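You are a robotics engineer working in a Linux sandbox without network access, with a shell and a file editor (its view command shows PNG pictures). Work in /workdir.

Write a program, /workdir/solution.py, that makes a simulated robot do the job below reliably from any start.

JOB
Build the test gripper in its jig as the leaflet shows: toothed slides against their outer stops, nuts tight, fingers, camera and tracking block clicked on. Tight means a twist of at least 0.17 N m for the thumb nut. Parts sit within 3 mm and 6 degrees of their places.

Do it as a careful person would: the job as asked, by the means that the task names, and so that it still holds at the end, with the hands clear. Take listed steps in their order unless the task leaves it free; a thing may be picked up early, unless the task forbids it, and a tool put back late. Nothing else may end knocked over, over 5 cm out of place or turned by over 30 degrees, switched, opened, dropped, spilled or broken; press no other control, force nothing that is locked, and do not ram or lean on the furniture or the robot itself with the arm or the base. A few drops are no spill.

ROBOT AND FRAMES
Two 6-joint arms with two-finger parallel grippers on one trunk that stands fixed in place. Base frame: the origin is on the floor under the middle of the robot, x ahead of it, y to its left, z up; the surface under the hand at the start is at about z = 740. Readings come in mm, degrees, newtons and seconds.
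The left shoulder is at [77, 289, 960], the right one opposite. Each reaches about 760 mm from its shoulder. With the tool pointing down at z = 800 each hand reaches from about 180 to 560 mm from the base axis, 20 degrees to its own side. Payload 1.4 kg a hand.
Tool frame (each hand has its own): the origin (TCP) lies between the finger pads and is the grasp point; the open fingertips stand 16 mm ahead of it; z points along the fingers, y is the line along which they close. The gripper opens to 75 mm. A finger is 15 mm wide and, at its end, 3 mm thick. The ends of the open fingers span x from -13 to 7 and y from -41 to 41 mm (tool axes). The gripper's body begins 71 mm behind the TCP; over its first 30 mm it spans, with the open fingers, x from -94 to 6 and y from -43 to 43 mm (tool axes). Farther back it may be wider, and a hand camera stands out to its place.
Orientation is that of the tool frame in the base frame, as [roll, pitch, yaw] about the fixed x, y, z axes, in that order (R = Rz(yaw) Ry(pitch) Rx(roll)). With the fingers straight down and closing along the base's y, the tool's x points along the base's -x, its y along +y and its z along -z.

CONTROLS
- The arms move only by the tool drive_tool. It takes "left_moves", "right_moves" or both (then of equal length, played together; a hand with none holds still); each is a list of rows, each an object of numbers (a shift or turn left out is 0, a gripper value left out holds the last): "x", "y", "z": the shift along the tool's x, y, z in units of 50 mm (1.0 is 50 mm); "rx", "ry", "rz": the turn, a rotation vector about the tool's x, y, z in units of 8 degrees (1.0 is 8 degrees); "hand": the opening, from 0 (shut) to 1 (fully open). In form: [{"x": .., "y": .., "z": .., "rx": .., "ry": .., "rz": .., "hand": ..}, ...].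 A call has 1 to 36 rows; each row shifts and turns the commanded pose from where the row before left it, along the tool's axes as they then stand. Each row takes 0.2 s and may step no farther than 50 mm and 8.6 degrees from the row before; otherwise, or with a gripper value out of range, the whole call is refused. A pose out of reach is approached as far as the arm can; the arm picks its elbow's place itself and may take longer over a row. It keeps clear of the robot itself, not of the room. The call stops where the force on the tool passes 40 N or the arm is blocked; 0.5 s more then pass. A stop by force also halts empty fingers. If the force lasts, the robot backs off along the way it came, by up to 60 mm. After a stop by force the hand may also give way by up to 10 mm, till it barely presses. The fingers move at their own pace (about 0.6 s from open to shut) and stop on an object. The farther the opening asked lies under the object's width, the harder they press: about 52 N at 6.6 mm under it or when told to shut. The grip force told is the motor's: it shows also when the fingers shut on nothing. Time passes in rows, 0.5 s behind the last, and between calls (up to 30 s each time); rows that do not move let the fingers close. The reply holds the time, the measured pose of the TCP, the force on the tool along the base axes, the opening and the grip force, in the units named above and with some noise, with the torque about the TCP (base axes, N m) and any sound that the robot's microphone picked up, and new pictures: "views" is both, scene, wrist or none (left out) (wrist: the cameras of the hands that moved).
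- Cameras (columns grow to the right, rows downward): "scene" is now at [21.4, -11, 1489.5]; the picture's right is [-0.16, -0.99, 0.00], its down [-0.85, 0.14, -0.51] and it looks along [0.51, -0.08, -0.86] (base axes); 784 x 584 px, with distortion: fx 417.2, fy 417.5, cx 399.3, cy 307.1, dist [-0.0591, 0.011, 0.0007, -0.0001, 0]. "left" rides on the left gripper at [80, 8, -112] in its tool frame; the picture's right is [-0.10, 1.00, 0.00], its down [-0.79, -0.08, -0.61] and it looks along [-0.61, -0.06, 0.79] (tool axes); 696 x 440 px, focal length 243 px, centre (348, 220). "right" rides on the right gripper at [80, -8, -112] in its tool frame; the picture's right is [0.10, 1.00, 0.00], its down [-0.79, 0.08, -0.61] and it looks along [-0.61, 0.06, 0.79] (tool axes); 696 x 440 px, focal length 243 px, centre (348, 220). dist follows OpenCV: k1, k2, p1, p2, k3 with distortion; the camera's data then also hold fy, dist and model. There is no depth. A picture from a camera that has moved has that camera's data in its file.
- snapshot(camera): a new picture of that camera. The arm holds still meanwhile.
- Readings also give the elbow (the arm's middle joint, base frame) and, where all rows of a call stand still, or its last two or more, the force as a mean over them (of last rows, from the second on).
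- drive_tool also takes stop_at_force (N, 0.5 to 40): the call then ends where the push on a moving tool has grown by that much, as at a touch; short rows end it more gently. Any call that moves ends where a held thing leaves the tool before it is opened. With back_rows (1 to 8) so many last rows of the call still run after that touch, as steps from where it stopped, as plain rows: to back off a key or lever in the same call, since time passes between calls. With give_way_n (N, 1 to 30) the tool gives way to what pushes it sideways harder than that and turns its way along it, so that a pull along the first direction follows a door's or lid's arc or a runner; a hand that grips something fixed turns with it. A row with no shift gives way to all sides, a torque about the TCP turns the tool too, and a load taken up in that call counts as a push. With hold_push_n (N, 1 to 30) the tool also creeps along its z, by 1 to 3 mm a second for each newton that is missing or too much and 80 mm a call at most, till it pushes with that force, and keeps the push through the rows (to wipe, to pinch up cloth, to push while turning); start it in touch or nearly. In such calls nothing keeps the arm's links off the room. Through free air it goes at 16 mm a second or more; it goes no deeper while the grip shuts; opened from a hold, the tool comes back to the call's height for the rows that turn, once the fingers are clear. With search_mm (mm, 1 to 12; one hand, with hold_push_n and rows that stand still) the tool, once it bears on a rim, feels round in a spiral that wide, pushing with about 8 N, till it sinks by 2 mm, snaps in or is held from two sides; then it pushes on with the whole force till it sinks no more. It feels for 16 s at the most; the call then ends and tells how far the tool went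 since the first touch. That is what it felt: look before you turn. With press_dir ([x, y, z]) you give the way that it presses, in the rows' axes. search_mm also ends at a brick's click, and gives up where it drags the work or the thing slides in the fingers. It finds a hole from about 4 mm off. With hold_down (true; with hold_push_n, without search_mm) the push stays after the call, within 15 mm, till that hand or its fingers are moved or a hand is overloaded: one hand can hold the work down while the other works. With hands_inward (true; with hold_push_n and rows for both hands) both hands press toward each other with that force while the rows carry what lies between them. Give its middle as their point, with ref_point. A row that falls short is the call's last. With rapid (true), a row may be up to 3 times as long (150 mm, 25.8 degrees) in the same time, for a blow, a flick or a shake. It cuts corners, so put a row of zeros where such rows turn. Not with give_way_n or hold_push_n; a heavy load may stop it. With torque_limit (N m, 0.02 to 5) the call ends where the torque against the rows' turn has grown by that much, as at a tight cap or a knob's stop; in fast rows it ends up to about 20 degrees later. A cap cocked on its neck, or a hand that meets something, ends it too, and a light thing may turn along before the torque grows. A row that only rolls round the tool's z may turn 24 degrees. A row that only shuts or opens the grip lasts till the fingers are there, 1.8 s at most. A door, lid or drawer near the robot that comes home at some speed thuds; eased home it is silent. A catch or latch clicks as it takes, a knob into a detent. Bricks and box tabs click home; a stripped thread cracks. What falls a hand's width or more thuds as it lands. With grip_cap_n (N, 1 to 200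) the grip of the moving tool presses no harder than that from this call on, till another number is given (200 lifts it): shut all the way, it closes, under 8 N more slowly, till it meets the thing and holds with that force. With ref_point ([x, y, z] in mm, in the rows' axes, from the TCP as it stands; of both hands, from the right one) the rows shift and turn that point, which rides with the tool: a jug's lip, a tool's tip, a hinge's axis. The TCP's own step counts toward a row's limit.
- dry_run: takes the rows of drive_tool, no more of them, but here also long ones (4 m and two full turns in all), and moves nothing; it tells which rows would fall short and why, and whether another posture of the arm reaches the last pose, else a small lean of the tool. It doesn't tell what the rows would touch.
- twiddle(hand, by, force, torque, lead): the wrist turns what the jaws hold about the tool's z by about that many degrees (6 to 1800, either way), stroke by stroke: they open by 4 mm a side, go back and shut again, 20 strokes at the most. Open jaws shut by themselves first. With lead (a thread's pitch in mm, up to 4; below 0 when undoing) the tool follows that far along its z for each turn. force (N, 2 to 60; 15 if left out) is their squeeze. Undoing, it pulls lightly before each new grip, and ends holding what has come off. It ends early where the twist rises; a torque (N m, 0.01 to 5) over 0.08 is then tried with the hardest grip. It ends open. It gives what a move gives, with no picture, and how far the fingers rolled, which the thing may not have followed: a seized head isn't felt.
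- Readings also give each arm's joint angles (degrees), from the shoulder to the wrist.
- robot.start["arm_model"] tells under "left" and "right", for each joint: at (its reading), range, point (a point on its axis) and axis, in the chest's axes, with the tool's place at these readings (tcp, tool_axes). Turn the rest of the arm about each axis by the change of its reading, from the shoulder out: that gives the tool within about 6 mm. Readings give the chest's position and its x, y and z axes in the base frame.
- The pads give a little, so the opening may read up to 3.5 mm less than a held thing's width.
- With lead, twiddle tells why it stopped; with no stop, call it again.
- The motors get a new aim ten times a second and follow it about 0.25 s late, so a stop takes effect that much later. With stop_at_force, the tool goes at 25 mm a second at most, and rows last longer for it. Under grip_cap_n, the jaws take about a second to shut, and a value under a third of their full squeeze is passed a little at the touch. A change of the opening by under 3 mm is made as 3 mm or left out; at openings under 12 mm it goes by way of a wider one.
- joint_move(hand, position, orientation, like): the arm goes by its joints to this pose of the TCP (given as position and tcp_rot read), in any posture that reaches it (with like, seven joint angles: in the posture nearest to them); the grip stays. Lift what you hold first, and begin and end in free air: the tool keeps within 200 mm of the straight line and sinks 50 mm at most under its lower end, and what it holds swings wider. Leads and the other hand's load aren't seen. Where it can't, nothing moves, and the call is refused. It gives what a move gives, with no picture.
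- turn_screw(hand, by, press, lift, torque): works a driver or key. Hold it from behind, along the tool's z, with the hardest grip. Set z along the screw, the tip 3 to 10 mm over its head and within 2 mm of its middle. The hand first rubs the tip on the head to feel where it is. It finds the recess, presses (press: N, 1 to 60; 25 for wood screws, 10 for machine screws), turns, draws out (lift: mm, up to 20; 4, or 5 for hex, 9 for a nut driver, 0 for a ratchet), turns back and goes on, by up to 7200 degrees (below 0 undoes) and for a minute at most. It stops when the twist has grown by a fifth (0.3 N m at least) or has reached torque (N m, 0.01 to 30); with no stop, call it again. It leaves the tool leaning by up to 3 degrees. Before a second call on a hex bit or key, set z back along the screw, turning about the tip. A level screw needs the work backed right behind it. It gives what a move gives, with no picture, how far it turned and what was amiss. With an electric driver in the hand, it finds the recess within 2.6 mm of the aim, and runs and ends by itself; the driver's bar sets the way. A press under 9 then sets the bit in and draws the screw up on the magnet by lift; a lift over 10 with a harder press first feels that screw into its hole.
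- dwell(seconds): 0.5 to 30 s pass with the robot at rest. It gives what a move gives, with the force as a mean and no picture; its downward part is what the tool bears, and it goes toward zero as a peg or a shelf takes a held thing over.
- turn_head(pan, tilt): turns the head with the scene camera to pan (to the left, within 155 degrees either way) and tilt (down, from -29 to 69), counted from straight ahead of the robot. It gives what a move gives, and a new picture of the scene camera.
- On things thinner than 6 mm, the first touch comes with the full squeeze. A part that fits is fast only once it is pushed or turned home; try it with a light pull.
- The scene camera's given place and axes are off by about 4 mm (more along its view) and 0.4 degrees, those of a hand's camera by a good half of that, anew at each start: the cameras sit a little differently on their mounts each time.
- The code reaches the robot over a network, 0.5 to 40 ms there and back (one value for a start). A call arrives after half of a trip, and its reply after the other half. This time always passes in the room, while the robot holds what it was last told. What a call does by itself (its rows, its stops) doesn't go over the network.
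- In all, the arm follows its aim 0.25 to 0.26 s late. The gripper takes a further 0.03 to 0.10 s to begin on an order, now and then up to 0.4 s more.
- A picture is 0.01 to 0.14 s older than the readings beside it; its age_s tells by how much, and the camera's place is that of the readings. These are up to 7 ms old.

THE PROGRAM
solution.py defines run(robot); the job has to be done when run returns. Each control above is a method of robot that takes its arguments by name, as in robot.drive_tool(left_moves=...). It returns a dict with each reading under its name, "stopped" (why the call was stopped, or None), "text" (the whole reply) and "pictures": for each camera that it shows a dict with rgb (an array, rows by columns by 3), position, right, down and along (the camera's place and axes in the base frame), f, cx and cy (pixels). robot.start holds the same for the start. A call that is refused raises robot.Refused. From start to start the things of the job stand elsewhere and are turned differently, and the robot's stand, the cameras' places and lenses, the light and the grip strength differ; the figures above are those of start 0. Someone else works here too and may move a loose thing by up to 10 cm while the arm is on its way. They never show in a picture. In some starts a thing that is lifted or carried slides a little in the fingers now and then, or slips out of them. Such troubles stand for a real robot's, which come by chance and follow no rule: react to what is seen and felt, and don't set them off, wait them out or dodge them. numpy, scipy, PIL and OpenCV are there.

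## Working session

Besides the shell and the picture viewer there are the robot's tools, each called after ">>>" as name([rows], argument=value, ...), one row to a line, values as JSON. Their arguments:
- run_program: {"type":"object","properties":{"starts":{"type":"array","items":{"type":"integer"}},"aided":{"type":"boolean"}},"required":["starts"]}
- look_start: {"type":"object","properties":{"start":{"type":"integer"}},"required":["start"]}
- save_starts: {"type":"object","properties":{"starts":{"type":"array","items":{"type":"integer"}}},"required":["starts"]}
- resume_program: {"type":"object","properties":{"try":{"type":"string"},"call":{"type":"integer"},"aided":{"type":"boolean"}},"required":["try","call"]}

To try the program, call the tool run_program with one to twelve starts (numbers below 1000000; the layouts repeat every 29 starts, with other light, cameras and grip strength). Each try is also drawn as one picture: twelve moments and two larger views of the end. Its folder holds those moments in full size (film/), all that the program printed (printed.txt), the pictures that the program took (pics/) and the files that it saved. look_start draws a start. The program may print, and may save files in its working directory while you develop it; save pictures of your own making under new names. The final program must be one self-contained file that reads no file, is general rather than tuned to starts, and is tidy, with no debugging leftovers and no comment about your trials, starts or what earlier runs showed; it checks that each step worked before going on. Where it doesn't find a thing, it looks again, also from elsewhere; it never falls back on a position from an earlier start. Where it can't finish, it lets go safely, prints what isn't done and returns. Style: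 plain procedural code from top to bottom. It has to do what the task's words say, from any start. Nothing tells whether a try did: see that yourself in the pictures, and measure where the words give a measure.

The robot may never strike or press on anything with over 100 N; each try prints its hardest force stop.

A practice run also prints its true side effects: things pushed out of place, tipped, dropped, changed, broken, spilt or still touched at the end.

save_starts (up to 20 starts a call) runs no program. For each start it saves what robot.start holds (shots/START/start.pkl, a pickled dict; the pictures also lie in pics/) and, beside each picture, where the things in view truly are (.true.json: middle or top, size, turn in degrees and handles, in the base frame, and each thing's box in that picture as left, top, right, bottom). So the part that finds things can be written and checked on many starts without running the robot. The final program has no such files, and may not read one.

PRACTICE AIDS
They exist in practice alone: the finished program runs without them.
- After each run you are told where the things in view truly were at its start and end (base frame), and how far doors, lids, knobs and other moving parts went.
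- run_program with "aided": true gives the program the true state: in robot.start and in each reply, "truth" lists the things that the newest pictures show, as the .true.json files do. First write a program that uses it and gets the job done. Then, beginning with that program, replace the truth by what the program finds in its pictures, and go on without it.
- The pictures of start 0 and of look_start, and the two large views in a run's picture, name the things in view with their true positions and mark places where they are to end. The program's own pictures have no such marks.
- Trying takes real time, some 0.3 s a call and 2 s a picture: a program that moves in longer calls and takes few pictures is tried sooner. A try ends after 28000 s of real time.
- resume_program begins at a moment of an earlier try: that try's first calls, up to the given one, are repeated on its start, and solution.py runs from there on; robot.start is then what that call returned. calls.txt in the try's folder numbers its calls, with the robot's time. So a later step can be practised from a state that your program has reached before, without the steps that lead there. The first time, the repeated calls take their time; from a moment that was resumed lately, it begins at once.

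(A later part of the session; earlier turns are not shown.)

```bash
cd /workdir && cat src/i_look.py
```

```text
# ---------------------------------------------------------------------------
# Looking: choosing where a hand camera goes, and keeping the list of things up to date
# ---------------------------------------------------------------------------

SIGHT_TURNS = np.array([rz(azimuth) @ ry(90 + slope) @ rz(roll) for azimuth in range(0, 360, 15)
                        for slope in (12, 24, 38, 52, 66, 80) for roll in range(0, 360, 20)])


def snapshot(camera):
    return dict(make_view(call("snapshot", camera=camera)["pictures"][camera]), camera=camera)


def play_of(thing):
    """The covariance by which a thing may have slid since it was last seen. Between the jaws it sinks and swings."""
    if not is_held(thing) or "play" in thing:
        return doubt_about(thing, np.eye(4), thing.get("play", np.zeros(6)))
    sinking = np.r_[place_of(thing["parent"])[2, :3] * [3, 0, 3], 0, 0, 0]
    A = adjoint(inverse(thing["pose"]) @ shift(z=6))
    return A @ (variance([1, 0.3, 1, 0.5, 6, 0.5]) + np.outer(sinking, sinking)) @ A.T


def measure(view, thing):
    """Takes in where a picture shows a thing. Returns True if it is there, False if not, None if it can't be told."""
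    fit, play = fit_located(view, thing["shape"], located(thing)), play_of(thing)
    enough = enough_of(thing["kind"])

    def is_good(fit):
        return fit and fit["met"] > enough and fit["surprise"] < 35

    thing["met"] = fit["met"] if fit else 0.0
    if not fit:
        return None
    slid = fit_located(view, thing["shape"], located(thing), play) if play.any() else None
    if (is_good(slid) and slid["met"] > fit["met"] + 0.05 + 0.014 * length(slid["twist"])
            and likelihood(slid, play) > likelihood(slid) + 2):
        say('   SLID',thing['kind'],slid['twist'],round(fit['met'],2),round(slid['met'],2))
        WORLD["cov"][thing["slot"], thing["slot"]] += play
        fit, thing["met"] = slid, slid["met"]
    if is_good(fit):
        take_in(fit)
        return True
    fill, shown = colour_fill(view, thing["kind"], place_of(thing))
    return False if shown > 0.5 and (fit["met"] < enough - 0.12 or fill < 0.25) else None


def look(camera):
    """A new picture, in which the known things are measured. Loose parts that are plainly gone are forgotten.
    A false fit spoils those that follow it, so where some fail, they are made again in another order."""
    view = snapshot(camera)
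    back = inverse(camera_located(view)[0])
    ahead = []
    for thing in THINGS:
        seen = apply(back, middle_of(thing))
        thing.update(seen=None, range=length(seen))
        near = camera == "scene" or thing["range"] < 250 + 2 * thing["shape"]["reach"]
        if near and seen[2] > 0 and thing["kind"] not in ("table", "leaflet"):
            ahead.append(thing)
    before, passes = belief(), []
    for order in (lambda thing: (thing["kind"] != "housing", -thing["shape"]["reach"]),
                  lambda thing: (not is_loose(thing), thing["range"])):
        believe(*before)
        results = [(thing, measure(view, thing)) for thing in sorted(ahead, key=order)]
        passes.append((sum(thing["met"] for thing in ahead), results, belief()))
        if camera == "scene" or all(seen or not thing["met"] for thing, seen in results):
            break
    _, results, best = max(passes, key=lambda outcome: outcome[0])
    DEV['ms']=[f"{t['kind'][:4]}{'' if r else '?' if r is None else '!'}{t['met']*100:.0f}" for t,r in results if t['met'] and (camera!='scene' or not r)]+[str([round(p[0],2) for p in passes])]*(len(passes)>1)
    believe(*best)
    for thing, seen in results:
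        thing["seen"] = seen
        if seen is False:
            lose(thing)
    return view


def go_and_look(hand, target, cost, distances=(130, 165, 200, 240, 290)):
    """Looks at a point from the free viewpoint of least cost(sight directions, distances, joint readings)."""
    mount = CAMERA_MOUNT[hand] @ from_twist(ARMS[hand]["errors"][MOUNT])
    eyes = np.vstack([shift(*target) @ SIGHT_TURNS @ shift(z=-distance) for distance in distances])
    eyes, tools = np.vstack([eyes, eyes]), np.vstack([eyes @ rx(-aside) @ inverse(mount) for aside in (14, 27)])
    q = joints_for(hand, tools) - ARMS[hand]["errors"][ZERO]
    usable = np.flatnonzero(joint_room(q) > 6)
    usable = usable[apply(tools[usable], HAND_CORNERS)[..., 2].min(1) > TABLE + 35]
    usable = usable[trunk_room(hand, q[usable]) > 5]
    around, tries = surroundings(hand), 0
    sight_lines = eyes[:, None, :3, 3] + np.linspace(0, 0.75, 6)[:, None] * (target - eyes[:, None, :3, 3])
    for body, T in around[1][bool(held_by(OTHER[hand])):]:
        usable = usable[least_distances(body, T, apply(tools[usable], HAND_CORNERS)) > 40]
        usable = usable[least_distances(body, T, sight_lines[usable]) > 5]
    eyes, tools, q = eyes[usable], tools[usable], q[usable]
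    costs = cost(eyes[:, :3, 2], np.linalg.norm(eyes[:, :3, 3] - target, axis=1), q)
    for i in np.argsort(costs + 0.05 * np.abs(q - ARMS[hand]["q"]).max(1))[:600]:
        reading = readings_for(hand, tools[i])
        short_of_it = np.array([[0, 0, length(eyes[i][:3, 3] - target) - 30]])
        if (joint_room(reading) > 3 and room_at(hand, reading, around, None, 25.0) > 20
                and not hidden(short_of_it, seen_from(eyes[i], thing_shapes() + around[1]), 4.0)[0]):
            path, tries = free_path(hand, reading, None), tries + 1
            if path:
                move(hand, path, TRAVEL)
                return look(hand)
            if tries > 5:
                break
    raise Trouble(f"the {hand} camera found no place to look from")


def sight_cost(azimuth, slope, distance=150):
    """Prefers to look along an azimuth, sloping down so far, from about a distance."""
    way = (rz(azimuth) @ ry(slope))[:3, 0]
    return lambda sights, distances, q: angle_between(sights, way) + 0.2 * np.abs(distances - distance)


def hand_for(point):
    return "left" if point[1] > 0 else "right"


def bearing(hand, point):
    return heading(point - shoulder(hand))


def find_workplace():
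    """Finds the table, the leaflet, the jig with the housing, and the rack in the head camera's picture."""
    view = snapshot("scene")
    THINGS.clear()

    def settle(thing):
        fit = fit_located(view, thing["shape"], located(thing))
        if not fit or fit["met"] < 0.22:
            raise Trouble(f"the {thing['kind']} was not found")
        thing["pose"] = thing["pose"] @ from_twist(fit["twist"] * [1, 1, 0, 0, 0, 1])

    settle(add_thing("table", shift(630, 0, TABLE), [25, 60, 0.01, 0.01, 0.01, 0.7]))
    settle(find_fixture(view, "leaflet", 130))
    jig = find_fixture(view, "jig", 30)
    WORLD["housing"] = add_thing("housing", np.eye(4), [0.5, 0.5, 0.1, 0.1, 0.1, 0.5], jig)
    WORLD["built"] = dict(housing=WORLD["housing"])
    for thing in (WORLD["housing"], jig):
        if not measure(view, thing):
            raise Trouble(f"the {thing['kind']} was not found")
    rack = find_fixture(view, "rack", 30)
    if not measure(view, rack):
        settle(rack)
    note_clutter(view)


def measure_mount(view):
    """Takes in where a hand camera sits, from the open jaws in its picture."""
    T, rates = relative(camera_located(view), located(view["camera"]))
    fit = fit_edges(view, OPEN_JAWS, T, rates @ WORLD["cov"] @ rates.T, [])
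    if not fit or fit["met"] < 0.5:
        return False
    take_in(dict(fit, rates=rates, floor=variance([0.2, 0.2, 0.4, 0.3, 0.3, 0.3])))
    return True


def calibrate(hand):
    """Learns an arm's reading errors by looking at the housing from postures that differ widely."""
    target, postures, mounted = middle_of(WORLD["housing"]), [], measure_mount(snapshot(hand))

    def cost(sights, distances, q):
        novelty = np.min([np.linalg.norm(q - other, axis=1) for other in postures], 0) if postures else 0
        return angle_between(sights, -UP) * (0.2 if postures else 1) - novelty + 3 * np.maximum(20 - joint_room(q), 0)

    for attempt in range(12):
        view = go_and_look(hand, target, cost, (170, 210) if postures else (260 + 10 * attempt,))
        mounted = mounted or measure_mount(view)
        if WORLD["housing"]["seen"]:
            postures.append(ARMS[hand]["q"])
        if len(postures) == 6 and mounted:
            return park(hand)
    raise Trouble(f"the {hand} camera does not see the housing where it should be")


def note_clutter(view):
    """Keeps the arms off whatever stands on the table and is not known."""
    patches, WORLD["clutter"] = strays(view), []
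    for patch in patches:
        feet = np.vstack([on_level(view, patch["pixels"], TABLE + z)[:, :2] for z in (8, 0.3 * np.sqrt(patch["area"]))])
        corners = cv2.boxPoints(cv2.minAreaRect(feet.astype(np.float32))).astype(float)
        height = min(75.0, 20 + 1.2 * np.sqrt(patch["area"]))
        body = shape(prism(corners[ConvexHull(corners).vertices] - patch["place"][:2], 0, height))
        WORLD["clutter"].append((body, shift(*patch["place"][:2], TABLE)))
    return patches


def identify(view, places):
    """Recognises the patches that a hand camera sees whole and from near, close to one of the places."""
    eye = camera_located(view)[0][:3, 3]
    covered = cv2.dilate((colours(view) == HIDDEN).astype(np.uint8), np.ones((3, 3), np.uint8))
    tried = []
    while True:
        patch = next((patch for patch in strays(view) if patch["area"] > 200 and length(patch["place"] - eye) < 300
                      and any(length(patch["place"] - place) < 45 for place in places)
                      and all(length(patch["place"] - place) > 3 for place in tried)
                      and in_picture(view, patch["pixels"], 2).all()
                      and covered[patch["pixels"][:, 1], patch["pixels"][:, 0]].mean() < 0.02), None)
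        if patch is None:
            return
        tried.append(patch["place"])
        thing = recognise(view, patch)
        if thing and not measure(view, thing):
            forget(thing)


def examine(place, attempt):
    """Looks at a place from above, from another side with each attempt."""
    hand = hand_for(place)
    park(OTHER[hand])
    return go_and_look(hand, place, sight_cost(bearing(hand, place) + (0, 60, -60)[attempt % 3], 62, 190))


def take_stock(patience=2):
    """Compares the head camera's picture with what is known, and has so many close looks at each thing that is not."""
    for hand in HANDS:
        park(hand)
    scene = look("scene")
    while True:
        places = [patch["place"] for patch in note_clutter(scene)]
        WORLD["examined"] = [old for old in WORLD["examined"] if any(length(old - place) < 20 for place in places)]
        looks = [(sum(length(place - old) < 20 for old in WORLD["examined"]), place) for place in places]
        looks = [(count, place) for count, place in looks if count < patience]
        if not looks:
            return
        count, place = min(looks, key=lambda pair: (hand_for(pair[1]), pair[0], pair[1][1]))
        WORLD["examined"].append(place)
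        with contextlib.suppress(Trouble):
            identify(examine(place, count), places)


def find_card():
    """The card stands in the rack, where the head camera can't tell it from its holder."""
    card = add_thing("card", place_of(things_of("rack")[0]) @ CARD_IN_RACK, [1.5, 1.5, 0.7, 3, 3, 2])
    place, hand = middle_of(card), hand_for(middle_of(card))
    park(OTHER[hand])
    for turn in (-40, 40, 0):
        go_and_look(hand, place, sight_cost(turn, 45))
        if card["seen"] is not None:
            return
    forget(card)


def find_bore(pinion):
    """The teeth leave three ways open in which the pinion's square bore may lie; a look into it tells which."""
    for attempt in range(3):
        place, up = middle_of(pinion), place_of(pinion)[:3, 2]
        hand = hand_for(place)
        park(OTHER[hand])
        view = go_and_look(hand, place, lambda sights, distances, q: (
            np.abs(wrap(angle_between(sights, up), 180)) + 0.2 * np.abs(distances - 130 - 35 * attempt)))
        T = inverse(camera_located(view)[0]) @ place_of(pinion)
        x, y = np.meshgrid(*[np.linspace(-6, 6, 61)] * 2)
        face = lifted(np.c_[x.ravel(), y.ravel()], 18.5 if T[:3, 2] @ T[:3, 3] < 0 else 0.5)
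        light = sample(view["smooth"], project(view, apply(T, face))).mean(-1).reshape(x.shape)
        along_y, along_x = np.gradient(np.log(light + 15))
        slopes = (along_x + 1j * along_y)[np.hypot(x, y) < 5.3]
        squareness = np.average(np.exp(4j * np.angle(slopes)), weights=np.abs(slopes) ** 1.5 + 1e-9)
        say('  bore',pinion['seen'],abs(squareness),np.degrees(np.angle(squareness)) / 4)
        if pinion["seen"] and abs(squareness) > 0.3:
            pinion["pose"] = pinion["pose"] @ rz(30 * round(np.degrees(np.angle(squareness)) / 120))
            return
```

```bash
cd /workdir && cat src/g_find.py; sed -n 150,255p src/c_kit.py
```

```text
# ---------------------------------------------------------------------------
# Finding things: what differs from the table's colour is matched against the parts' shapes
# ---------------------------------------------------------------------------

LYING = [3, 3, 0.3, 0.4, 0.4, 7]  # how well a thing is placed by its outline alone, and what the table leaves open
PROPPED = [3, 3, 4, 7, 7, 7]


def on_level(view, pixels, z):
    """Where the sight lines through pixels meet a level."""
    camera = camera_located(view)[0]
    flat = (np.asarray(pixels, float) - view["centre"]) / view["f"]
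    rays = np.concatenate([flat, np.ones(flat.shape[:-1] + (1,))], -1) @ camera[:3, :3].T
    return camera[:3, 3] + rays * (z - camera[2, 3]) / np.minimum(rays[..., 2:], -0.05)


def mask_of(view, shapes, grow=0):
    mask = silhouette(view, seen_from(camera_located(view)[0], shapes))
    kernel = cv2.getStructuringElement(cv2.MORPH_ELLIPSE, (2 * abs(grow) + 1,) * 2)
    return (cv2.dilate if grow > 0 else cv2.erode)(mask, kernel) > 0


def colours(view):
    """Each pixel's colour as against the table round it; HIDDEN where an arm may be."""
    if "colours" not in view:
        logs = np.log(cv2.GaussianBlur(view["rgb"].astype(np.float32), (0, 0), 0.9) + 4)
        tints = np.dstack([logs[..., 0] - logs[..., 1], logs[..., 2] - logs[..., 1], logs.mean(2)])
        arms = [pair for hand in HANDS for pair in arm_shapes(hand)[bool(held_by(hand)):]
                if hand != view["camera"] or pair[0] is not CAMERA_CASE]
        covered = mask_of(view, arms, 3)
        view["table"] = mask_of(view, [(thing["shape"], thing["pose"]) for thing in things_of("table")], -3)
        bare = view["table"] & ~covered & ~mask_of(view, fixed_shapes())
        tints -= np.median(tints[bare] if bare.sum() > 500 else tints[~covered], axis=0)
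        bare = (bare & (np.hypot(tints[..., 0], tints[..., 1]) < 0.06) & (tints[..., 2] > -0.9)).astype(np.float32)
        tints -= cv2.blur(tints * bare[..., None], (81, 81)) / (cv2.blur(bare, (81, 81))[..., None] + 0.02)
        red, blue, light = np.moveaxis(tints, 2, 0)
        grey = (blue > 0.075) | (light < -1.0) | (light > 0.25)
        if view["camera"] == "scene":
            grey |= np.abs(light - cv2.medianBlur(np.ascontiguousarray(light), 5)) > 0.08
        view["colours"] = np.select([covered, red > np.where(blue < -0.2, 0.36, 0.2), (red < -0.2) & (blue > 0.3),
                                     red < -0.28, blue < -0.2, grey],
                                    [HIDDEN, ORANGE, BLUE, GREEN, YELLOW, GREY], PLAIN).astype(np.uint8)
    return view["colours"]


def fixed_shapes():
    return [(thing["shape"], place_of(thing)) for thing in THINGS if thing["kind"] in ("jig", "housing", "leaflet")]


def having(labels, wanted):
    return np.isin(np.arange(HIDDEN + 1), wanted)[labels]


def unexplained(view):
    """The colours of a picture, with all that known things account for marked as HIDDEN."""
    labels = colours(view).copy()
    for thing in THINGS:
        if thing["kind"] != "table":
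            own = having(labels, [GREY] + KINDS[thing["kind"]]["colours"]) | (thing["kind"] == "leaflet")
            labels[own & mask_of(view, [(thing["shape"], place_of(thing))], 3)] = HIDDEN
    return labels


def strays(view):
    """The patches on the table that no known thing accounts for, largest first."""
    labels = unexplained(view)
    odd = (labels != PLAIN) & (labels != HIDDEN) & view["table"]
    odd = cv2.morphologyEx(odd.astype(np.uint8), cv2.MORPH_OPEN, np.ones((3, 3), np.uint8))
    count, parts, _, middles = cv2.connectedComponentsWithStats(cv2.dilate(odd, np.ones((3, 3), np.uint8)))
    eye, patches = camera_located(view)[0], []
    for i in range(1, count):
        pixels = np.argwhere((parts == i) & (odd > 0))
        place = on_level(view, middles[i], TABLE + 10)
        depth = (place - eye[:3, 3]) @ eye[:3, 2]
        area = len(pixels) * (depth / view["f"]) ** 2 * depth / length(place - eye[:3, 3])
        if area > 110:
            shares = np.bincount(labels[tuple(pixels.T)], minlength=HIDDEN) / len(pixels)
            patches.append(dict(place=place, area=area, pixels=pixels[:, ::-1], colours=np.flatnonzero(shares > 0.2)))
    return sorted(patches, key=lambda patch: -patch["area"])


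def colour_fill(view, kind, T):
    """The share of a thing's unhidden outline that has its colours, and the share that is unhidden."""
    body = KINDS[kind]["shape"]
    seen = inverse(camera_located(view)[0]) @ T
    pixels = np.argwhere(silhouette(view, [(body, seen)]))
    if len(pixels) < 8:
        return 0.0, 0.0
    pixels = pixels[thinned(len(pixels), 300)]
    rays = unit(np.c_[(pixels[:, ::-1] - view["centre"]) / view["f"], np.ones(len(pixels))])
    labels = colours(view)[tuple(pixels.T)]
    front = rays * (length(apply(seen, body["centre"])) - 0.3 * body["reach"])
    shown = (labels != HIDDEN) & ~hidden(front, blockers(view, (body, T)), 0.0)
    inside = in_picture(view, project(view, apply(seen, body["hull"]))).mean()
    return having(labels[shown], KINDS[kind]["colours"]).sum() / max(shown.sum(), 1), shown.mean() * inside


def tone_error(view, kind, T):
    """How badly the light and dark spots of a part fit the picture, from 0 to 1; the pose is in the camera's frame."""
    marks = KINDS[kind].get("tones", np.zeros((0, 7)))
    points, normals = apply(T, marks[:, :3]), marks[:, 3:6] @ T[:3, :3].T
    shown = (dot(normals, unit(points)) < -0.3) & in_picture(view, project(view, points))
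    shown &= ~hidden(points + 0.7 * normals, blockers(view) + [(KINDS[kind]["shape"], T)], -0.2)
    tone, normals = marks[shown, 6], normals[shown]
    if not tone.any():
        return 0.1
    light = sample(view["smooth"], project(view, points[shown])).mean(-1)
    weights = np.exp(6 * normals @ normals.T) * tone
    return np.abs(np.clip((light * weights.sum(1) / (weights @ light) - 0.45) / 0.4, 0, 1) - tone).mean()


def showing(kind, T):
    """The pose of what is sure to stand out from the table: of a faint part just its top, to which it is flattened."""
    top = shift(z=apply(T, KINDS[kind]["shape"]["hull"])[:, 2].max())
    return top @ np.diag([1, 1, 0.05 if "faint" in KINDS[kind] else 1, 1]) @ inverse(top) @ T


def outline_matches(view, labels, kind, place, turns, span):
    """Slides a kind's outline over the picture within span of a place, at each turn: a list of (score, pose)."""
    body, back = KINDS[kind]["shape"], inverse(camera_located(view)[0])
    seen = apply(back, place)
    per_mm = view["f"] / seen[2] * length(seen) / seen[2]
    zoom = min(1.0, 28 / (body["reach"] * per_mm))
    half, slack = int(1.15 * body["reach"] * per_mm * zoom) + 3, int(span * per_mm * zoom) + 1
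    worth = np.dstack([having(labels, KINDS[kind]["colours"]), np.float32(-0.8) * (labels == PLAIN)])
    pixel = project(view, seen)
    window = cv2.warpAffine(cv2.blur(worth, (round(1 / zoom),) * 2), np.c_[zoom * np.eye(2), half + slack - zoom * pixel],
                            (2 * (half + slack) + 1,) * 2)
    matches = []
    for turn in turns:
        T = shift(*place[:2] - apply(turn, body["centre"])[:2], TABLE) @ turn
        middle = apply(T, body["centre"])
        small = dict(f=view["f"] * zoom, centre=half + zoom * (view["centre"] - project(view, apply(back, middle))))
        outlines = [silhouette(small, [(body, back @ U)], (2 * half + 1,) * 2) for U in (T, showing(kind, T))]
        _, score, _, at = cv2.minMaxLoc(cv2.matchTemplate(window, np.dstack(outlines).astype(np.float32), cv2.TM_CCORR))
        matches.append((score / zoom ** 2, T, middle, pixel + (np.array(at) - slack) / zoom))
    scores, poses, middles, pixels = (np.array(column) for column in zip(*matches))
    poses[:, :3, 3] += on_level(view, pixels, middles[:, 2:]) - middles
    return [(scores[i], poses[i]) for i in np.argsort(-scores)]


def fit_guess(view, kind, T, spread):
    """Fits a part that is not yet known to a picture, from a guess of its pose; None if it does not show."""
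    guess = dict(shape=KINDS[kind]["shape"], pose=T, parent=None)
    fit = fit_located(view, guess["shape"], (T, located(None)[1]), doubt_about(guess, np.eye(4), spread))
    if fit:
        fit.update(kind=kind, place=camera_located(view)[0] @ fit["pose"])
    return fit


def overlap(view, labels, patch, kind, T):
    """How well a part's outline and a patch cover each other, from 0 to 1."""
    outline, sure = (mask_of(view, [(KINDS[kind]["shape"], U)]) for U in (T, showing(kind, T)))
    own = having(labels, KINDS[kind]["colours"])
    left_out = (own & ~outline)[patch["pixels"][:, 1], patch["pixels"][:, 0]].sum()
    return (own & outline).sum() / max(1, (own & outline | (labels == PLAIN) & sure).sum() + left_out)


def guesses_for(view, labels, patch):
    """The kinds and poses whose outlines fit a patch about equally well."""
    guesses = []
    for kind, data in KINDS.items():
        if "grips" in data and data["colours"][0] in patch["colours"]:
            for rest in resting_poses(kind):
                turns = rz(np.arange(0, 360 / data["turns"] if abs(rest[2, 2]) > 0.99 else 360, 10.0)) @ rest
                found = outline_matches(view, labels, kind, patch["place"], turns, 8 + 0.3 * np.sqrt(patch["area"]))
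                for _ in range(4):
                    guesses += [(score, kind, T) for score, T in found[:1]]
                    found = [(score, T) for score, T in found if gap(T, guesses[-1][2])[1] > 25]
    best = max([score for score, _, _ in guesses], default=0)
    return [(kind, T) for score, kind, T in guesses if score > 0.8 * best > 0]


def enough_of(kind):
    """The share of its edges that a picture has to show of a thing."""
    return 0.35 if "faint" in KINDS[kind] else 0.45


def surplus(kind):
    """How many more parts of a kind are known than the kit has."""
    return len(things_of(kind)) - sum(step["kind"] == kind for step in STEPS)


def recognise(view, patch):
    """Adds the part that best explains a patch to the known things; None if no part does."""
    labels, fits = unexplained(view), []
    for kind, T in guesses_for(view, labels, patch):
        beside = clearance([(KINDS[kind]["shape"], T)], thing_shapes(*things_of("table")), 5) < 3
        spread = PROPPED if beside else LYING
        fit = fit_guess(view, kind, T, spread)
        if fit:
            fit.update(spread=spread, overlap=overlap(view, labels, patch, kind, fit["place"]))
            fit["merit"] += fit["overlap"] - 1.5 * tone_error(view, kind, fit["pose"])
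            fits.append(fit)
    longest = max([fit["length"] for fit in fits], default=0)

    def rank(fit):
        may_lie = KINDS[fit["kind"]].get("lies") or fit["kind"] in WORLD["handled"]
        unlikely = (0 if fit["place"][2, 2] > 0.9 else 0.03 if may_lie else 0.35) + 0.3 * (surplus(fit["kind"]) >= 0)
        return fit["merit"] - (fit["met"] - 0.3) * (1 - fit["length"] / longest) / 2 - unlikely

    best = max(fits, key=rank, default=None)
    if best and best["overlap"] > 0.6 and best["met"] > enough_of(best["kind"]) + 0.05 and best["merit"] > 1.08:
        thing = add_thing(best["kind"], best["place"], np.multiply(best["spread"], [3, 3, 1, 1, 1, 2]))
        if best["spread"] is LYING:
            thing["pose"] = lying_flat(thing)
        thing["unread"] = best["kind"] == "block" and best["place"][2, 2] < 0.9
        return thing
    return None


def lying_flat(thing):
    """A part's pose if it lay level on the table, in the way of lying that it is nearest to."""
    T, body = place_of(thing), thing["shape"]
    ups = np.array([rest[2] for rest in resting_poses(thing["kind"])])[:, :3] @ alike(thing["kind"])[:, :3, :3]
    up = max(ups.reshape(-1, 3) @ T[:3, :3].T, key=lambda up: up[2])
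    T = about(apply(T, body["centre"]), turn_onto(up, UP)) @ T
    return shift(z=TABLE - apply(T, body["hull"])[:, 2].min()) @ T


def find_fixture(view, kind, span):
    """Adds a thing that stands on the table roughly square to the robot, where its outline fits best."""
    labels, turns, body = unexplained(view), rz(np.arange(-120, -59, 4.0)), KINDS[kind]["shape"]
    table = things_of("table")[0]
    matches = [outline_matches(view, labels, kind, patch["place"], turns, span)[0]
               for patch in strays(view) if patch["area"] > 2000]
    matches = [(score, T) for score, T in matches
               if distance_to(table["shape"], apply(inverse(table["pose"]) @ T, body["hull"] * [1, 1, 0])).max() < 60]
    if not matches:
        raise Trouble(f"the {kind} was not found")
    place = apply(max(matches, key=lambda match: match[0])[1], body["centre"])
    return add_thing(kind, outline_matches(view, labels, kind, place, turns, 20)[0][1], [8, 8, 0.05, 0.05, 0.05, 4])




# A kind: its shape, colours (the main one first), how many turns about z look alike, the spots that tell its faces apart, and its grips.
# Some may roll between the jaws, some are as likely to lie as to stand, and two have faint edges, being of nearly the
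# table's colour.
KINDS = {
    "table": dict(shape=shape(box(-360, 360, -650, 650, -25, 0)), colours=[PLAIN], turns=2),
    "jig": dict(shape=jig_shape(), colours=[GREY], turns=2),
    "housing": dict(shape=housing_shape(), colours=[GREY], turns=1),
    "rack": dict(shape=rack_shape(), colours=[GREY], turns=1),
    "leaflet": dict(shape=leaflet_shape(), colours=[GREY, BLUE, ORANGE, GREEN], turns=1),
    "servo": dict(shape=servo_shape(), colours=[GREY, ORANGE], turns=1,
                  grips=flat_grips([(10, 0, 26)], 40, 22) + flat_grips([(10, 0, 30)], 40, 22, cost=3)),
    "card": dict(shape=card_shape(), colours=[GREEN, GREY, YELLOW], turns=2,
                 grips=flat_grips([(0, 0, 31)], 8, 30) + flat_grips([(-2, 0, 35), (0, 0, 35), (2, 0, 35)], None, 30, cost=6)),
    "deck": dict(shape=deck_shape(), colours=[BLUE], turns=2,
                 grips=flat_grips([(0, -38, 15), (0, 38, 15)], 20) + flat_grips([(-28, 0, 15), (28, 0, 15)], None, 54)),
    "pinion": dict(shape=pinion_shape(), colours=[YELLOW], turns=4, rolls=True,
                   tones=np.vstack([hole_tones(19.1, 2, 6, UP), hole_tones(0, 2, 7, -UP)]),
                   grips=and_higher(flat_grips([(0, 0, 14.5)], 14, 14)) + round_grips(3.6, 28, 6, 3)
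                   + flat_grips([(0, 0, 9.5)], None, None, 19)),
    "slide": dict(shape=slide_shape(), colours=[YELLOW], turns=1,
                  grips=and_higher(flat_grips([(0, 0, 21)], 9.9, 9.9)) + flat_grips([(0, -14, 3.8)], 16, None, 7.6)
                  + flat_grips([(-25, -17, 3.8)], None, 11.6, 7.6)),
    "cover": dict(shape=cover_shape(), colours=[GREY], turns=2, rolls=True,
                  grips=and_higher(round_grips(11, 22.7, 6)) + flat_grips([(0, -38, 2), (0, 38, 2)], 20, None, 4.1)),
    "nut": dict(shape=nut_shape(), colours=[YELLOW], turns=24,
                tones=np.vstack([hole_tones(16, 1, 8, UP), hole_tones(0, 1, 5.5, -UP)]),
                grips=round_grips(11.5, 25, 12) + flat_grips([(0, 0, 8)], None, None, 16)),
    "block": dict(shape=block_shape(), colours=[GREY], turns=1, tones=marker_tones(), faint=True,
                  grips=flat_grips([(0, 0, 13)], 24, 24, 23.6) + flat_grips([(0, 0, 19.5)], 24, 24, cost=8)),
    "camera": dict(shape=camera_shape(), colours=[GREY], turns=4, tones=camera_tones(), lies=True, faint=True,
                   grips=flat_grips([(0, 0, 12.5)], 24, 24) + flat_grips([(0, 0, 19)], 24, 24, cost=8)),
    "finger": dict(shape=finger_shape(), colours=[BLUE], turns=1, lies=True,
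                   grips=flat_grips([(-9, 0, 44)], 8.1, 16) + flat_grips([(0, 0, 8.5)], 18.2, 16)
                   + flat_grips([(-9, -3, 44), (-9, 3, 44)], 8.1, cost=4) + flat_grips([(0, -3, 8.5), (0, 3, 8.5)], 18.2, cost=4)
                   + flat_grips([(-7.5, -3, 27), (-7.5, 3, 27)], None, None, 54, cost=8)),
    "tip": dict(shape=tip_shape(), colours=[ORANGE], turns=2, tones=hole_tones(0, 1.5, 6, -UP),
                grips=flat_grips([(0, 0, 10)], 14, 22, 18)),
}

CARD_IN_RACK = shift(-55.3, 0, 5)


def leaflet_step(label, kind, on, seat, entry, free=0, drop=0, snaps=False):
    """A part with its seat on an earlier one. Then, as heights over the seat: where it first meets the work, to where
    it goes in freely, and from where it may be let go. Last, whether it has to snap on."""
    return dict(label=label, kind=kind, on=on, seat=seat, entry=entry, free=free, drop=drop, snaps=snaps)


STEPS = [
    leaflet_step("servo", "servo", "housing", shift(0, 0, 11), 23, drop=10),
    leaflet_step("driver card", "card", "housing", shift(-26.3, 0, 10), 24, drop=5),
    leaflet_step("guide deck", "deck", "housing", shift(0, 0, 34.8), 37),
    leaflet_step("pinion", "pinion", "housing", shift(0, 0, 51), 12, drop=3),
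    leaflet_step("left slide", "slide", "housing", rz(180) @ shift(38.3, 0, 51.3), 8, drop=2),
    leaflet_step("right slide", "slide", "housing", shift(38.3, 0, 51.3), 8, drop=2),
    leaflet_step("cover", "cover", "housing", shift(0, 0, 59.8), 12.2),
    leaflet_step("far thumb nut", "nut", "housing", shift(0, 38, 64), 8, free=6),
    leaflet_step("near thumb nut", "nut", "housing", shift(0, -38, 64), 8, free=6),
    leaflet_step("tracking block", "block", "housing", shift(-70, 0, 34), 10, free=4, snaps=True),
    leaflet_step("wrist camera", "camera", "housing", shift(70, 0, 34), 10, free=4, snaps=True),
    leaflet_step("left finger", "finger", "left slide", shift(0, 0, 13.4), 12, free=4, snaps=True),
    leaflet_step("right finger", "finger", "right slide", shift(0, 0, 13.4), 12, free=4, snaps=True),
    leaflet_step("left fingertip", "tip", "left finger", shift(-9, 0, 38.6), 16),
    leaflet_step("right fingertip", "tip", "right finger", shift(-9, 0, 38.6), 16),
]


def step_named(label):
    return next(step for step in STEPS if step["label"] == label)


def alike(kind):
    """The turns about its z after which a part looks and fits the same."""
    return rz(np.arange(KINDS[kind]["turns"]) * 360 / KINDS[kind]["turns"])


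def rights_itself(kind, up, slope):
    """Whether a part that lies with this side up has its weight raised by any tilt of this slope."""
    body = KINDS[kind]["shape"]
    heights = apply(turn_onto(up, UP), body["hull"] - body["balance"]) @ np.vstack([UP, unit(ring(slope, 1, 16))]).T
    return heights.min(0).argmax() == 0


def resting_poses(kind):
    """The ways in which a part can lie on a level top, upright first, with its middle over the origin."""
    if "rests" not in KINDS[kind]:
        body, ups = KINDS[kind]["shape"], [UP]
        faces = ConvexHull(body["hull"] - body["balance"]).equations
        for up in -faces[np.argsort(-faces[:, 3]), :3] if "grips" in KINDS[kind] else []:
            is_new = angle_between(alike(kind)[:, None, :3, :3] @ up, np.array(ups)).min() > 16
            if is_new and rights_itself(kind, up, 0.12):
                ups.append(up)
        turns = [turn_onto(up, UP) for up in ups]
        KINDS[kind]["rests"] = [shift(*-apply(T, body["centre"])[:2], -apply(T, body["hull"])[:, 2].min()) @ T
                                for T in turns]
    return KINDS[kind]["rests"]


def steady_poses(kind):
    """The ways of lying that rest on a flat face and are not easily upset."""
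    return [rest for rest in resting_poses(kind)
            if np.abs(rest[2, :3]).max() > 0.999 and rights_itself(kind, rest[2, :3], 0.43)]
```

```bash
cd /workdir && for f in runs/0[45]*_start*/out.txt; do grep -a -n "PRINT.*\(left the tool\|slipped out\)" $f | cut -d: -f1 | while read n; do echo "== $f"; sed -n "$((n-4)),$((n))p" $f | grep -av "TEXT" | cut -c1-150 | tail -3; done; done; grep -a "left the tool" runs/055_start44/out.txt | cut -c1-400
```

```text
== runs/050_start21/out.txt
[758 t1416 r1018]   look right hous72 jig70 deck65 cove75 slid64 came79 bloc70 tip79 nut80 
[758 t1416 r1018]   in hand True [ 0.05 -0.78  0.14  0.11 -0.06 -0.24] [0.32 0.34 0.53 0.62 0.79 0.77]
[760 t1421 r1020] PRINT Trouble: the right arm was stopped: stopped in row 14 (right hand): the held thing left the tool; the commanded pose is now th
== runs/050_start8/out.txt
[265 t457 r321]   look right bloc68 nut73 
[265 t457 r321]   in hand True [-0.27 -0.62 -0.71  0.33  0.12  0.  ] [0.29 0.64 0.47 0.66 0.76 1.09]
[267 t460 r322] PRINT Trouble: the right arm was stopped: stopped in row 7 (right hand): the held thing left the tool; the commanded pose is now the m
== runs/053_start57/out.txt
[732 t1390 r1202]   look right rack58 fing76 came65 
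[732 t1390 r1202]   in hand True [ 0.02  0.48  0.18 -0.76  0.33  0.1 ] [0.26 0.65 0.3  0.94 0.65 0.92]
[734 t1395 r1204] PRINT Trouble: the right arm was stopped: stopped in row 14 (right hand): the held thing left the tool; the commanded pose is now th
== runs/055_start44/out.txt
[70 t166 r200]   look left hous76 jig62 deck88 serv72 nut84 
[70 t166 r200]   in hand True [ 0.98  0.04  0.6   0.06 -0.09 -0.01] [0.34 0.38 0.63 0.53 0.4  0.48]
[72 t170 r202] PRINT Trouble: the left arm was stopped: stopped in row 13 (left hand): the held thing left the tool; the commanded pose is now the mea
[71 t170 r202]   TEXT stopped in row 13 (left hand): the held thing left the tool; the commanded pose is now the measured one ['stopped in row 13 (left hand): the held thing left the tool; the commanded pose is now the measured one']
[72 t170 r202] PRINT Trouble: the left arm was stopped: stopped in row 13 (left hand): the held thing left the tool; the commanded pose is now the measured one.
[604 t1150 r881]   TEXT stopped in row 14 (left hand): the held thing left the tool; the commanded pose is now the measured one ['stopped in row 14 (left hand): the held thing left the tool; the commanded pose is now the measured one']
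```

```bash
cd /workdir && cat src/h_move.py; grep -a -B3 -A2 "^\[604" runs/055_start44/out.txt | cut -c1-200
```

```text
# ---------------------------------------------------------------------------
# Moving an arm; paths are lists of joint readings
# ---------------------------------------------------------------------------

TRAVEL, CARRY, NEAR = 40.0, 30.0, 10.0  # millimetres a row
ROW_UNITS = np.array([50, 50, 50, 8, 8, 8])
STRETCHED = 32.0  # an arm whose elbow has been straighter than this takes longer to come to rest
ARM_TO_ARM = 25.0  # kept between the arms on top of any other margin


def call(control, driven=(), **arguments):
    try:
        reply = getattr(WORLD["robot"], control)(**arguments)
    except WORLD["robot"].Refused as refusal:
        raise Trouble(f"the robot refused a call: {refusal}") from refusal
    WORLD["snapped"] |= any(line.startswith("heard") and "snap" in line for line in reply["text"].splitlines())
    if "left_position" in reply:
        take_readings(reply, driven)
    return reply


def aimed_at(hand):
    return joints_for(hand, ARMS[hand]["aim"])


def in_steps(hand, start, end, pace):
    """The joint angles on from start to end, in steps of at most pace millimetres and a like turn."""
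    tools = link_frames(hand, np.linspace(start, end, 7))[6]
    distance, angle = 6 * np.max([gap(a, b) for a, b in zip(tools, tools[1:])], 0)
    return np.linspace(start, end, 2 + int(max(distance / pace, angle / min(7.5, pace / 4))))[1:]


def rows_through(aim, tools):
    """The rows that lead an aim through tool poses, rounded as the robot rounds them, and the aim after each."""
    rows, aims = [], []
    for T in tools:
        twist = to_twist(inverse(aim) @ T)
        twist = np.r_[twist[:3].round(1), twist[3:].round(2)]
        aim = aim @ from_twist(twist)
        rows.append(dict(zip(("x", "y", "z", "rx", "ry", "rz"), (twist / ROW_UNITS).tolist())))
        aims.append(aim)
    return rows, aims


def reset_aim(hand, reply):
    """After a stop the arm's aim is not known; a move by the joints to where it stands sets it anew."""
    ARMS[hand]["aim"] = read_pose(reply, hand)
    with contextlib.suppress(Trouble):
        call("joint_move", [hand], hand=hand, position=reply[hand + "_position"], orientation=reply[hand + "_tcp_rot"],
             like=reply[hand + "_joint angles"])


def drive(hand, path, pace, opening=None, **options):
    """Leads the arm's aim along a path and lets the arm settle; the reply tells whether it was stopped."""
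    arm, joints = ARMS[hand], [aimed_at(hand)]
    for q in path:
        if joint_room(q) < -1:
            raise Trouble(f"the {hand} arm can't reach as far as it should")
        joints += list(in_steps(hand, joints[-1], q, pace))
    pause = 8 if min(q[2] for q in joints) < STRETCHED else 1
    rows, aims = rows_through(arm["aim"], link_frames(hand, np.array(joints[1:] + joints[-1:] * pause))[6])
    if opening is not None:
        rows[0]["hand"] = float(np.clip(opening / WIDE_OPEN, 0, 1))
    for first in range(0, len(rows), 36):
        reply = call("drive_tool", [hand], **{hand + "_moves": rows[first:first + 36]}, **options)
        arm["aim"] = aims[first:first + 36][-1]
        if reply["stopped"] or "out of reach" in reply["text"]:
            if "left the tool" in reply["text"]:
                forget(held_by(hand))
            reset_aim(hand, reply)
            return dict(reply, stopped=reply["stopped"] or "it fell short")
    return reply


def move(hand, path, pace, opening=None):
    """A drive that is to meet nothing."""
    stopped = drive(hand, path, pace, opening)["stopped"]
    if stopped:
        raise Trouble(f"the {hand} arm was stopped: {stopped}")


def set_jaws(hand, opening):
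    row = dict(hand=float(np.clip(opening / WIDE_OPEN, 0, 1)))
    for _ in range(3):
        reply = call("drive_tool", **{hand + "_moves": [row, {}, {}]})
        if not reply["stopped"]:
            return
        reset_aim(hand, reply)
    raise Trouble(f"the {hand} jaws were stopped: {reply['stopped']}")


def straight(hand, start, end):
    """The path on which the tool goes straight from one true pose to another."""
    count = 2 + int(gap(start, end)[0] / 12)
    return readings_for(hand, np.array([between(start, end, f) for f in np.linspace(0, 1, count)[1:]]))


def surroundings(hand, *but):
    return thing_shapes(*but) + WORLD["clutter"], arm_shapes(OTHER[hand])


def room_at(hand, q, around, opening, enough):
    """How far the arm, with what it holds, is from all round it at these readings."""
    shapes = arm_shapes(hand, q, opening)
    return min(clearance(shapes, around[0], enough), clearance(shapes, around[1], enough + ARM_TO_ARM) - ARM_TO_ARM,
               trunk_room(hand, q) + 20)


def is_free(hand, path, around, opening, margins):
    """Whether a path keeps its margins, which hold at its start and its end and widen away from them."""
    spacing = 6.0
    steps = np.vstack([in_steps(hand, a, b, spacing) for a, b in zip(path, path[1:])])
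    i = 0
    while i < len(steps):
        needed = min(25.0, margins[0] + 0.2 * spacing * i, margins[1] + 0.2 * spacing * (len(steps) - 1 - i))
        room = room_at(hand, steps[i], around, opening, 90.0)
        if room < needed:
            return False
        i += 1 + int((room - 0.7 * needed) / (1.5 * spacing))
    return True


def raised(hand, q, height):
    """Readings near q at which the tool is higher by so much."""
    for _ in range(3):
        rates = joint_rates(hand, link_frames(hand, q), link_frames(hand, q)[6][:3, 3])
        q = q + rates.T @ np.linalg.solve(rates @ rates.T + 0.5 * np.eye(6), [0, 0, height / 3, 0, 0, 0])
    return np.clip(q, JOINT_LOW + 2, JOINT_HIGH - 5)


def parked(hand):
    return joints_for(hand, shift(230, -500 * SIDE[hand], 1010) @ rz(-45 * SIDE[hand]) @ DOWN)


def free_path(hand, goal, opening):
    """A path to the goal that keeps clear of everything; None if there is none."""
    start, around = ARMS[hand]["q"], surroundings(hand)
    margins = [min(room, 0.4 * room) - 2 for room in (room_at(hand, q, around, opening, 30.0) for q in (start, goal))]
    heights = [(0, 0), (40, 40), (80, 80), (30, 130), (130, 30), (140, 140)]
    for middle in ([], [raised(hand, (start + goal) / 2, 160)], [parked(hand)]):
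        for first, last in heights:
            path = [raised(hand, start, first)] * (first > 0) + middle + [raised(hand, goal, last)] * (last > 0) + [goal]
            if is_free(hand, [start] + path, around, opening, margins):
                return path
    return None


def travel(hand, goal, opening=None):
    """Takes the arm to these readings round all that is known."""
    if np.abs(goal - ARMS[hand]["q"]).max() > 1.5 or opening is not None:
        path = free_path(hand, goal, max(ARMS[hand]["opening"], opening or 0))
        if path is None:
            raise Trouble(f"the {hand} arm found no free way")
        move(hand, path, CARRY if held_by(hand) else TRAVEL, opening)


def park(hand):
    travel(hand, parked(hand))


[591 t1120 r855]   stroke 17 [-0.1, 0.06, 0.0] [-0.02 -0.53  0.04  0.05 -0.13 -0.28]
[596 t1132 r866]   stroke 17 [-0.03, 0.07, 0.12] [-0.01 -0.4  -0.09  0.17 -0.07 -0.23]
[601 t1145 r875]   stroke 17 [0.05, 0.04, 0.3] [-0.06 -0.5   0.08  0.09 -0.09 -0.25]
[604 t1150 r881]   TEXT stopped in row 14 (left hand): the held thing left the tool; the commanded pose is now the measured one ['stopped in row 14 (left hand): the held thing left the tool; the comma
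[607 t1156 r883]   stroke 12 [-0.01, -0.08, 0.06] [-0.05 -0.56  0.25 -0.01 -0.03 -0.16]
[608 t1156 r884]   look left hous63 jig70 deck67 cove69 slid61 slid54 nut80 nut83 
```

```bash
cd /workdir && cat src/j_plan.py
```

```text
# ---------------------------------------------------------------------------
# Planning grasps: which hand takes a part how, and where it is set down to be taken anew
# ---------------------------------------------------------------------------

PAD_DEPTHS = {4: 0.0, 8: 1.0, 11: 3.0, 14: 7.0}  # how far toward the fingertips the grip point lies, and its cost
STANDOFF, LIFT = 40.0, 30.0
REGRASP_COST = 25.0


def grasps(kind):
    """All ways to hold a part: the tool's poses in its frame, with grip frames, widths and costs."""
    if "grasps" not in KINDS[kind]:
        rows = [(shift(*point) @ turn_onto(Y_AXIS, axis) @ rz(flip) @ ry(angle), depth, width, cost + PAD_DEPTHS[depth])
                for point, axis, width, cost in KINDS[kind]["grips"] for flip in (0, 180)
                for angle in range(0, 360, 10) for depth in PAD_DEPTHS]
        grips, depths, widths, costs = (np.array(column) for column in zip(*rows))
        tools = grips @ np.array([shift(1.5, 0, -depth) for depth in depths])
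        KINDS[kind]["grasps"] = dict(tools=tools, grips=grips, widths=widths, costs=costs, fits={})
    return KINDS[kind]["grasps"]


def grasp_fits(kind, i):
    """Whether the hand can close on the part without meeting it anywhere else."""
    data = grasps(kind)
    if i not in data["fits"]:
        part = [(KINDS[kind]["shape"], np.eye(4))]
        data["fits"][i] = all(clearance(hand_shapes(data["tools"][i], data["widths"][i] + spare), part, 2.0) > 1.3
                              for spare in (4, 12))
    return data["fits"][i]


def standoff(tool):
    return shift(*STANDOFF * unit(UP - tool[:3, 2])) @ tool


def stance_costs(hand, kind, T, rise):
    """What each grasp costs with the part at a pose, from which it has to rise; infinite where the arm can't."""
    data = grasps(kind)
    tools, costs = T @ data["tools"], np.full(len(data["tools"]), np.inf)
    i = np.flatnonzero(tools[:, 2, 2] < 0.02)
    i = i[joint_room(joints_for(hand, tools[i])) > -8]
    i = i[apply(tools[i], HAND_CORNERS * [1, 0.5, 1])[..., 2].min(1) > TABLE + 0.5]
    q = np.array([readings_for(hand, shift(z=z) @ tools[i]) for z in (0, rise)])
    room, stretch = joint_room(q).min(0) * (trunk_room(hand, q[0]) > 10), np.maximum(80 - q[..., 2].min(0), 0)
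    lean = angle_between(tools[i, :3, 2], -UP)
    costs[i] = np.where(room > 5, (lean / 25) ** 2 + (np.maximum(18 - room, 0) / 3) ** 2 + (stretch / 17) ** 3, np.inf)
    return costs


def stance_opening(hand, kind, i, T, rise, around, narrow=False):
    """How wide the jaws may open with the part at a pose; None if the hand has no room there or on its way.
    If it may be narrow, they need no more room than just to let go."""
    data, body = grasps(kind), KINDS[kind]["shape"]
    tool, width = T @ data["tools"][i], data["widths"][i]
    poses = [tool, between(tool, standoff(tool), 0.4), shift(z=rise / 2) @ tool, standoff(tool)]
    readings = readings_for(hand, np.array(poses))
    if joint_room(readings).min() < 2 or trunk_room(hand, readings).min() < 0:
        return None
    for spare in (18, 12, 7) + (3,) * narrow:
        opening, margins = min(width + spare, WIDE_OPEN), (1.5, 2.5, 2.5, 6) if spare > 3 else (0.1, 0.1, 0.1, 4)
        if (all(clearance(arm_shapes(hand, q, opening)[-7:], around, margin) >= margin
                for q, margin in zip(readings, margins))
                and all(clearance(hand_shapes(U, opening), [(body, T)], 1.0) > 0.8 for U in poses[1::2])):
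            return opening
    return None


def free_spots(thing, count):
    """Clear places on the table to set a part down, one each near a few points that the hands reach well."""
    table = things_of("table")[0]
    grid = np.array([[x, y, TABLE + 8] for x in np.arange(table["pose"][0, 3] - 300, 520, 15)
                     for y in np.arange(-420, 421, 15.0)])
    room = np.min([distance_to(body, apply(inverse(T), grid))
                   for body, T in thing_shapes(thing, table) + WORLD["clutter"]], 0) - thing["shape"]["reach"]
    costs = [np.where(room > 8, np.linalg.norm(grid[:, :2] - wish, axis=1) - 4 * np.minimum(room, 55), np.inf)
             for wish in ((370, 0), (390, -280), (390, 280))[:count]]
    return [grid[cost.argmin(), :2] for cost in costs if np.isfinite(cost.min())]


def cheapest_chain(costs, goals, usable):
    """The cheapest list of (hold, from, to) from the first place to one of the goals.
    costs[place, hold] gets struck out where usable(place, hold) says no."""
    while True:
        left, levels = np.where(goals, 0, np.inf), []
        for _ in range(1 if goals[1:].all() else 4):
            left[0] = np.inf
            onward = costs + left[:, None]
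            through = costs + onward.min(0) + REGRASP_COST
            levels.append((through.argmin(1), onward.argmin(0)))
            left = np.where(goals, 0, through.min(1))
        if not np.isfinite(left[0]):
            return None
        chain, place = [], 0
        for holds, places in levels[::-1]:
            if not goals[place]:
                chain.append((holds[place], place, places[holds[place]]))
                place = chain[-1][2]
        failed = next(((place, hold) for hold, *ends in chain for place in ends if not usable(place, hold)), None)
        if failed is None:
            return chain
        costs[failed] = np.inf


def grasp_costs(kind, shunned):
    """What each grasp costs in itself; those like the ones that have failed cost more."""
    data = grasps(kind)
    axes = data["tools"][:, :3, 1:3].swapaxes(1, 2)
    return data["costs"] + sum(15 * (angle_between(axes, tool[:3, 1:3].T).max(1) < 25) for tool in shunned)


def plan_grasp(thing, lift, seats, rise, shunned):
    """The next carry on a part's way to one of its seats; None if there is no way."""
    kind, data = thing["kind"], grasps(thing["kind"])
    count, around = len(data["tools"]), thing_shapes(thing) + WORLD["clutter"]
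    for regrasping, narrow in ((False, False), (True, False), (True, True)):
        places = [(place_of(thing), lift)] + [(seat, rise) for seat in seats]
        for spot in free_spots(thing, 3) if regrasping else []:
            places += [(shift(*spot, TABLE) @ rz(yaw) @ rest, LIFT) for rest in steady_poses(kind) for yaw in range(0, 360, 30)]
        goals = np.isin(np.arange(len(places)) - 1, range(len(seats)))
        costs = np.array([np.concatenate([stance_costs(hand, kind, *place) for hand in HANDS]) for place in places], np.float32)
        costs += np.tile(grasp_costs(kind, shunned), 2) / 2
        costs[goals] *= 2
        openings = {}

        def usable(place, hold):
            hand, i = HANDS[hold // count], hold % count
            if not grasp_fits(kind, i):
                costs[:, i::count] = np.inf
                return False
            if (place, hold) not in openings:
                openings[place, hold] = stance_opening(hand, kind, i, *places[place], around, narrow and bool(goals[place]))
            return openings[place, hold] is not None

        chain = cheapest_chain(costs, goals, usable)
        if chain:
            hold, _, end = chain[0]
            i, cost = hold % count, costs[0, hold] + costs[end, hold]
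            if regrasping or cost < REGRASP_COST + 10:
                return dict(thing=thing, hand=HANDS[hold // count], tool=data["tools"][i], grip=data["grips"][i],
                            width=data["widths"][i], opening=openings[0, hold], release=openings[end, hold], lift=lift,
                            to=places[end][0], seat=end - 1 if goals[end] else None, cost=cost + REGRASP_COST * len(chain))
    return None


def plan_slanted_grasp(thing, lift, shunned):
    """A grasp that only serves to bring a part out of an awkward place; None if there is none."""
    kind, data = thing["kind"], grasps(thing["kind"])
    grips, around = place_of(thing) @ data["grips"], thing_shapes() + WORLD["clutter"]
    pivots = rz(heading(grips[:, :3, 1]))
    pivots[:, :, 3] = grips[:, :, 3]
    slants = list(itertools.product(range(-36, 37, 12), range(-24, 25, 12), (0, 5), (0, 2.5)))
    poses = np.array([shift(z=up) @ pivots @ rz(yaw) @ ry(tilt) @ rx(pitch) @ inverse(pivots) @ place_of(thing)
                      for yaw, tilt, pitch, up in slants])
    costs = np.array([[stance_costs(hand, kind, T, lift) + (yaw / 8) ** 2 + (tilt / 5) ** 2 + 2 * up for hand in HANDS]
                      for T, (yaw, tilt, _, up) in zip(poses, slants)]) + grasp_costs(kind, shunned)
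    for slant, side, i in zip(*np.unravel_index(np.argsort(costs, None)[:min(2000, np.isfinite(costs).sum())], costs.shape)):
        opening = grasp_fits(kind, i) and stance_opening(HANDS[side], kind, i, poses[slant, i], lift, around)
        if opening:
            return dict(thing=thing, hand=HANDS[side], tool=inverse(place_of(thing)) @ poses[slant, i] @ data["tools"][i],
                        grip=data["grips"][i], width=data["widths"][i], opening=opening, lift=lift, to=None, seat=None,
                        cost=costs[slant, side, i])
    return None


def plan_rake(thing):
    """The hand, its pose on a part's top and the way along which it can draw the part nearer; None if it can't."""
    T, body, hand = place_of(thing), thing["shape"], hand_for(middle_of(thing))
    hull = apply(T, body["hull"])
    top = hull[hull[:, 2] > hull[:, 2].max() - 2].mean(0)
    ways, others = ring(45, 0, 24), thing_shapes(thing, *things_of("table")) + WORLD["clutter"]
    rooms = np.array([[clearance([(body, shift(*share * way) @ T)], others, 60) for share in (0.4, 1)] for way in ways])
    costs = np.where(rooms.min(1) > 5, np.linalg.norm(top + ways - shoulder(hand), axis=1) - 0.5 * rooms[:, 1], np.inf)
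    turns = np.array([rz(bearing(hand, top) + azimuth) @ ry(180 - lean) @ rz(roll) for lean in range(20, 66, 5)
                      for azimuth in (0, 15, -15, 30, -30) for roll in (0, 30, -30, 60, -60, 85, -85, 105, -105)])
    around = surroundings(hand, thing)
    for margin, way in itertools.product((10, 3), ways[np.argsort(costs)[:min(8, np.isfinite(costs).sum())]]):
        tools = shift(*top - 4 * unit(way) + 3 * UP) @ turns @ shift(z=-15)
        stops = np.stack([readings_for(hand, shift(*offset) @ tools) for offset in (0 * UP, 20 * UP, way, way + 30 * UP)], 1)
        for i in np.flatnonzero(joint_room(stops).min(1) > 8):
            if (all(room_at(hand, q, around, 0, margin) >= margin for q in stops[i])
                    and clearance(hand_shapes(shift(z=4) @ tools[i], 0), [(body, T)], 1.0) > 0.5):
                return hand, inverse(T) @ tools[i], way
    return None
```

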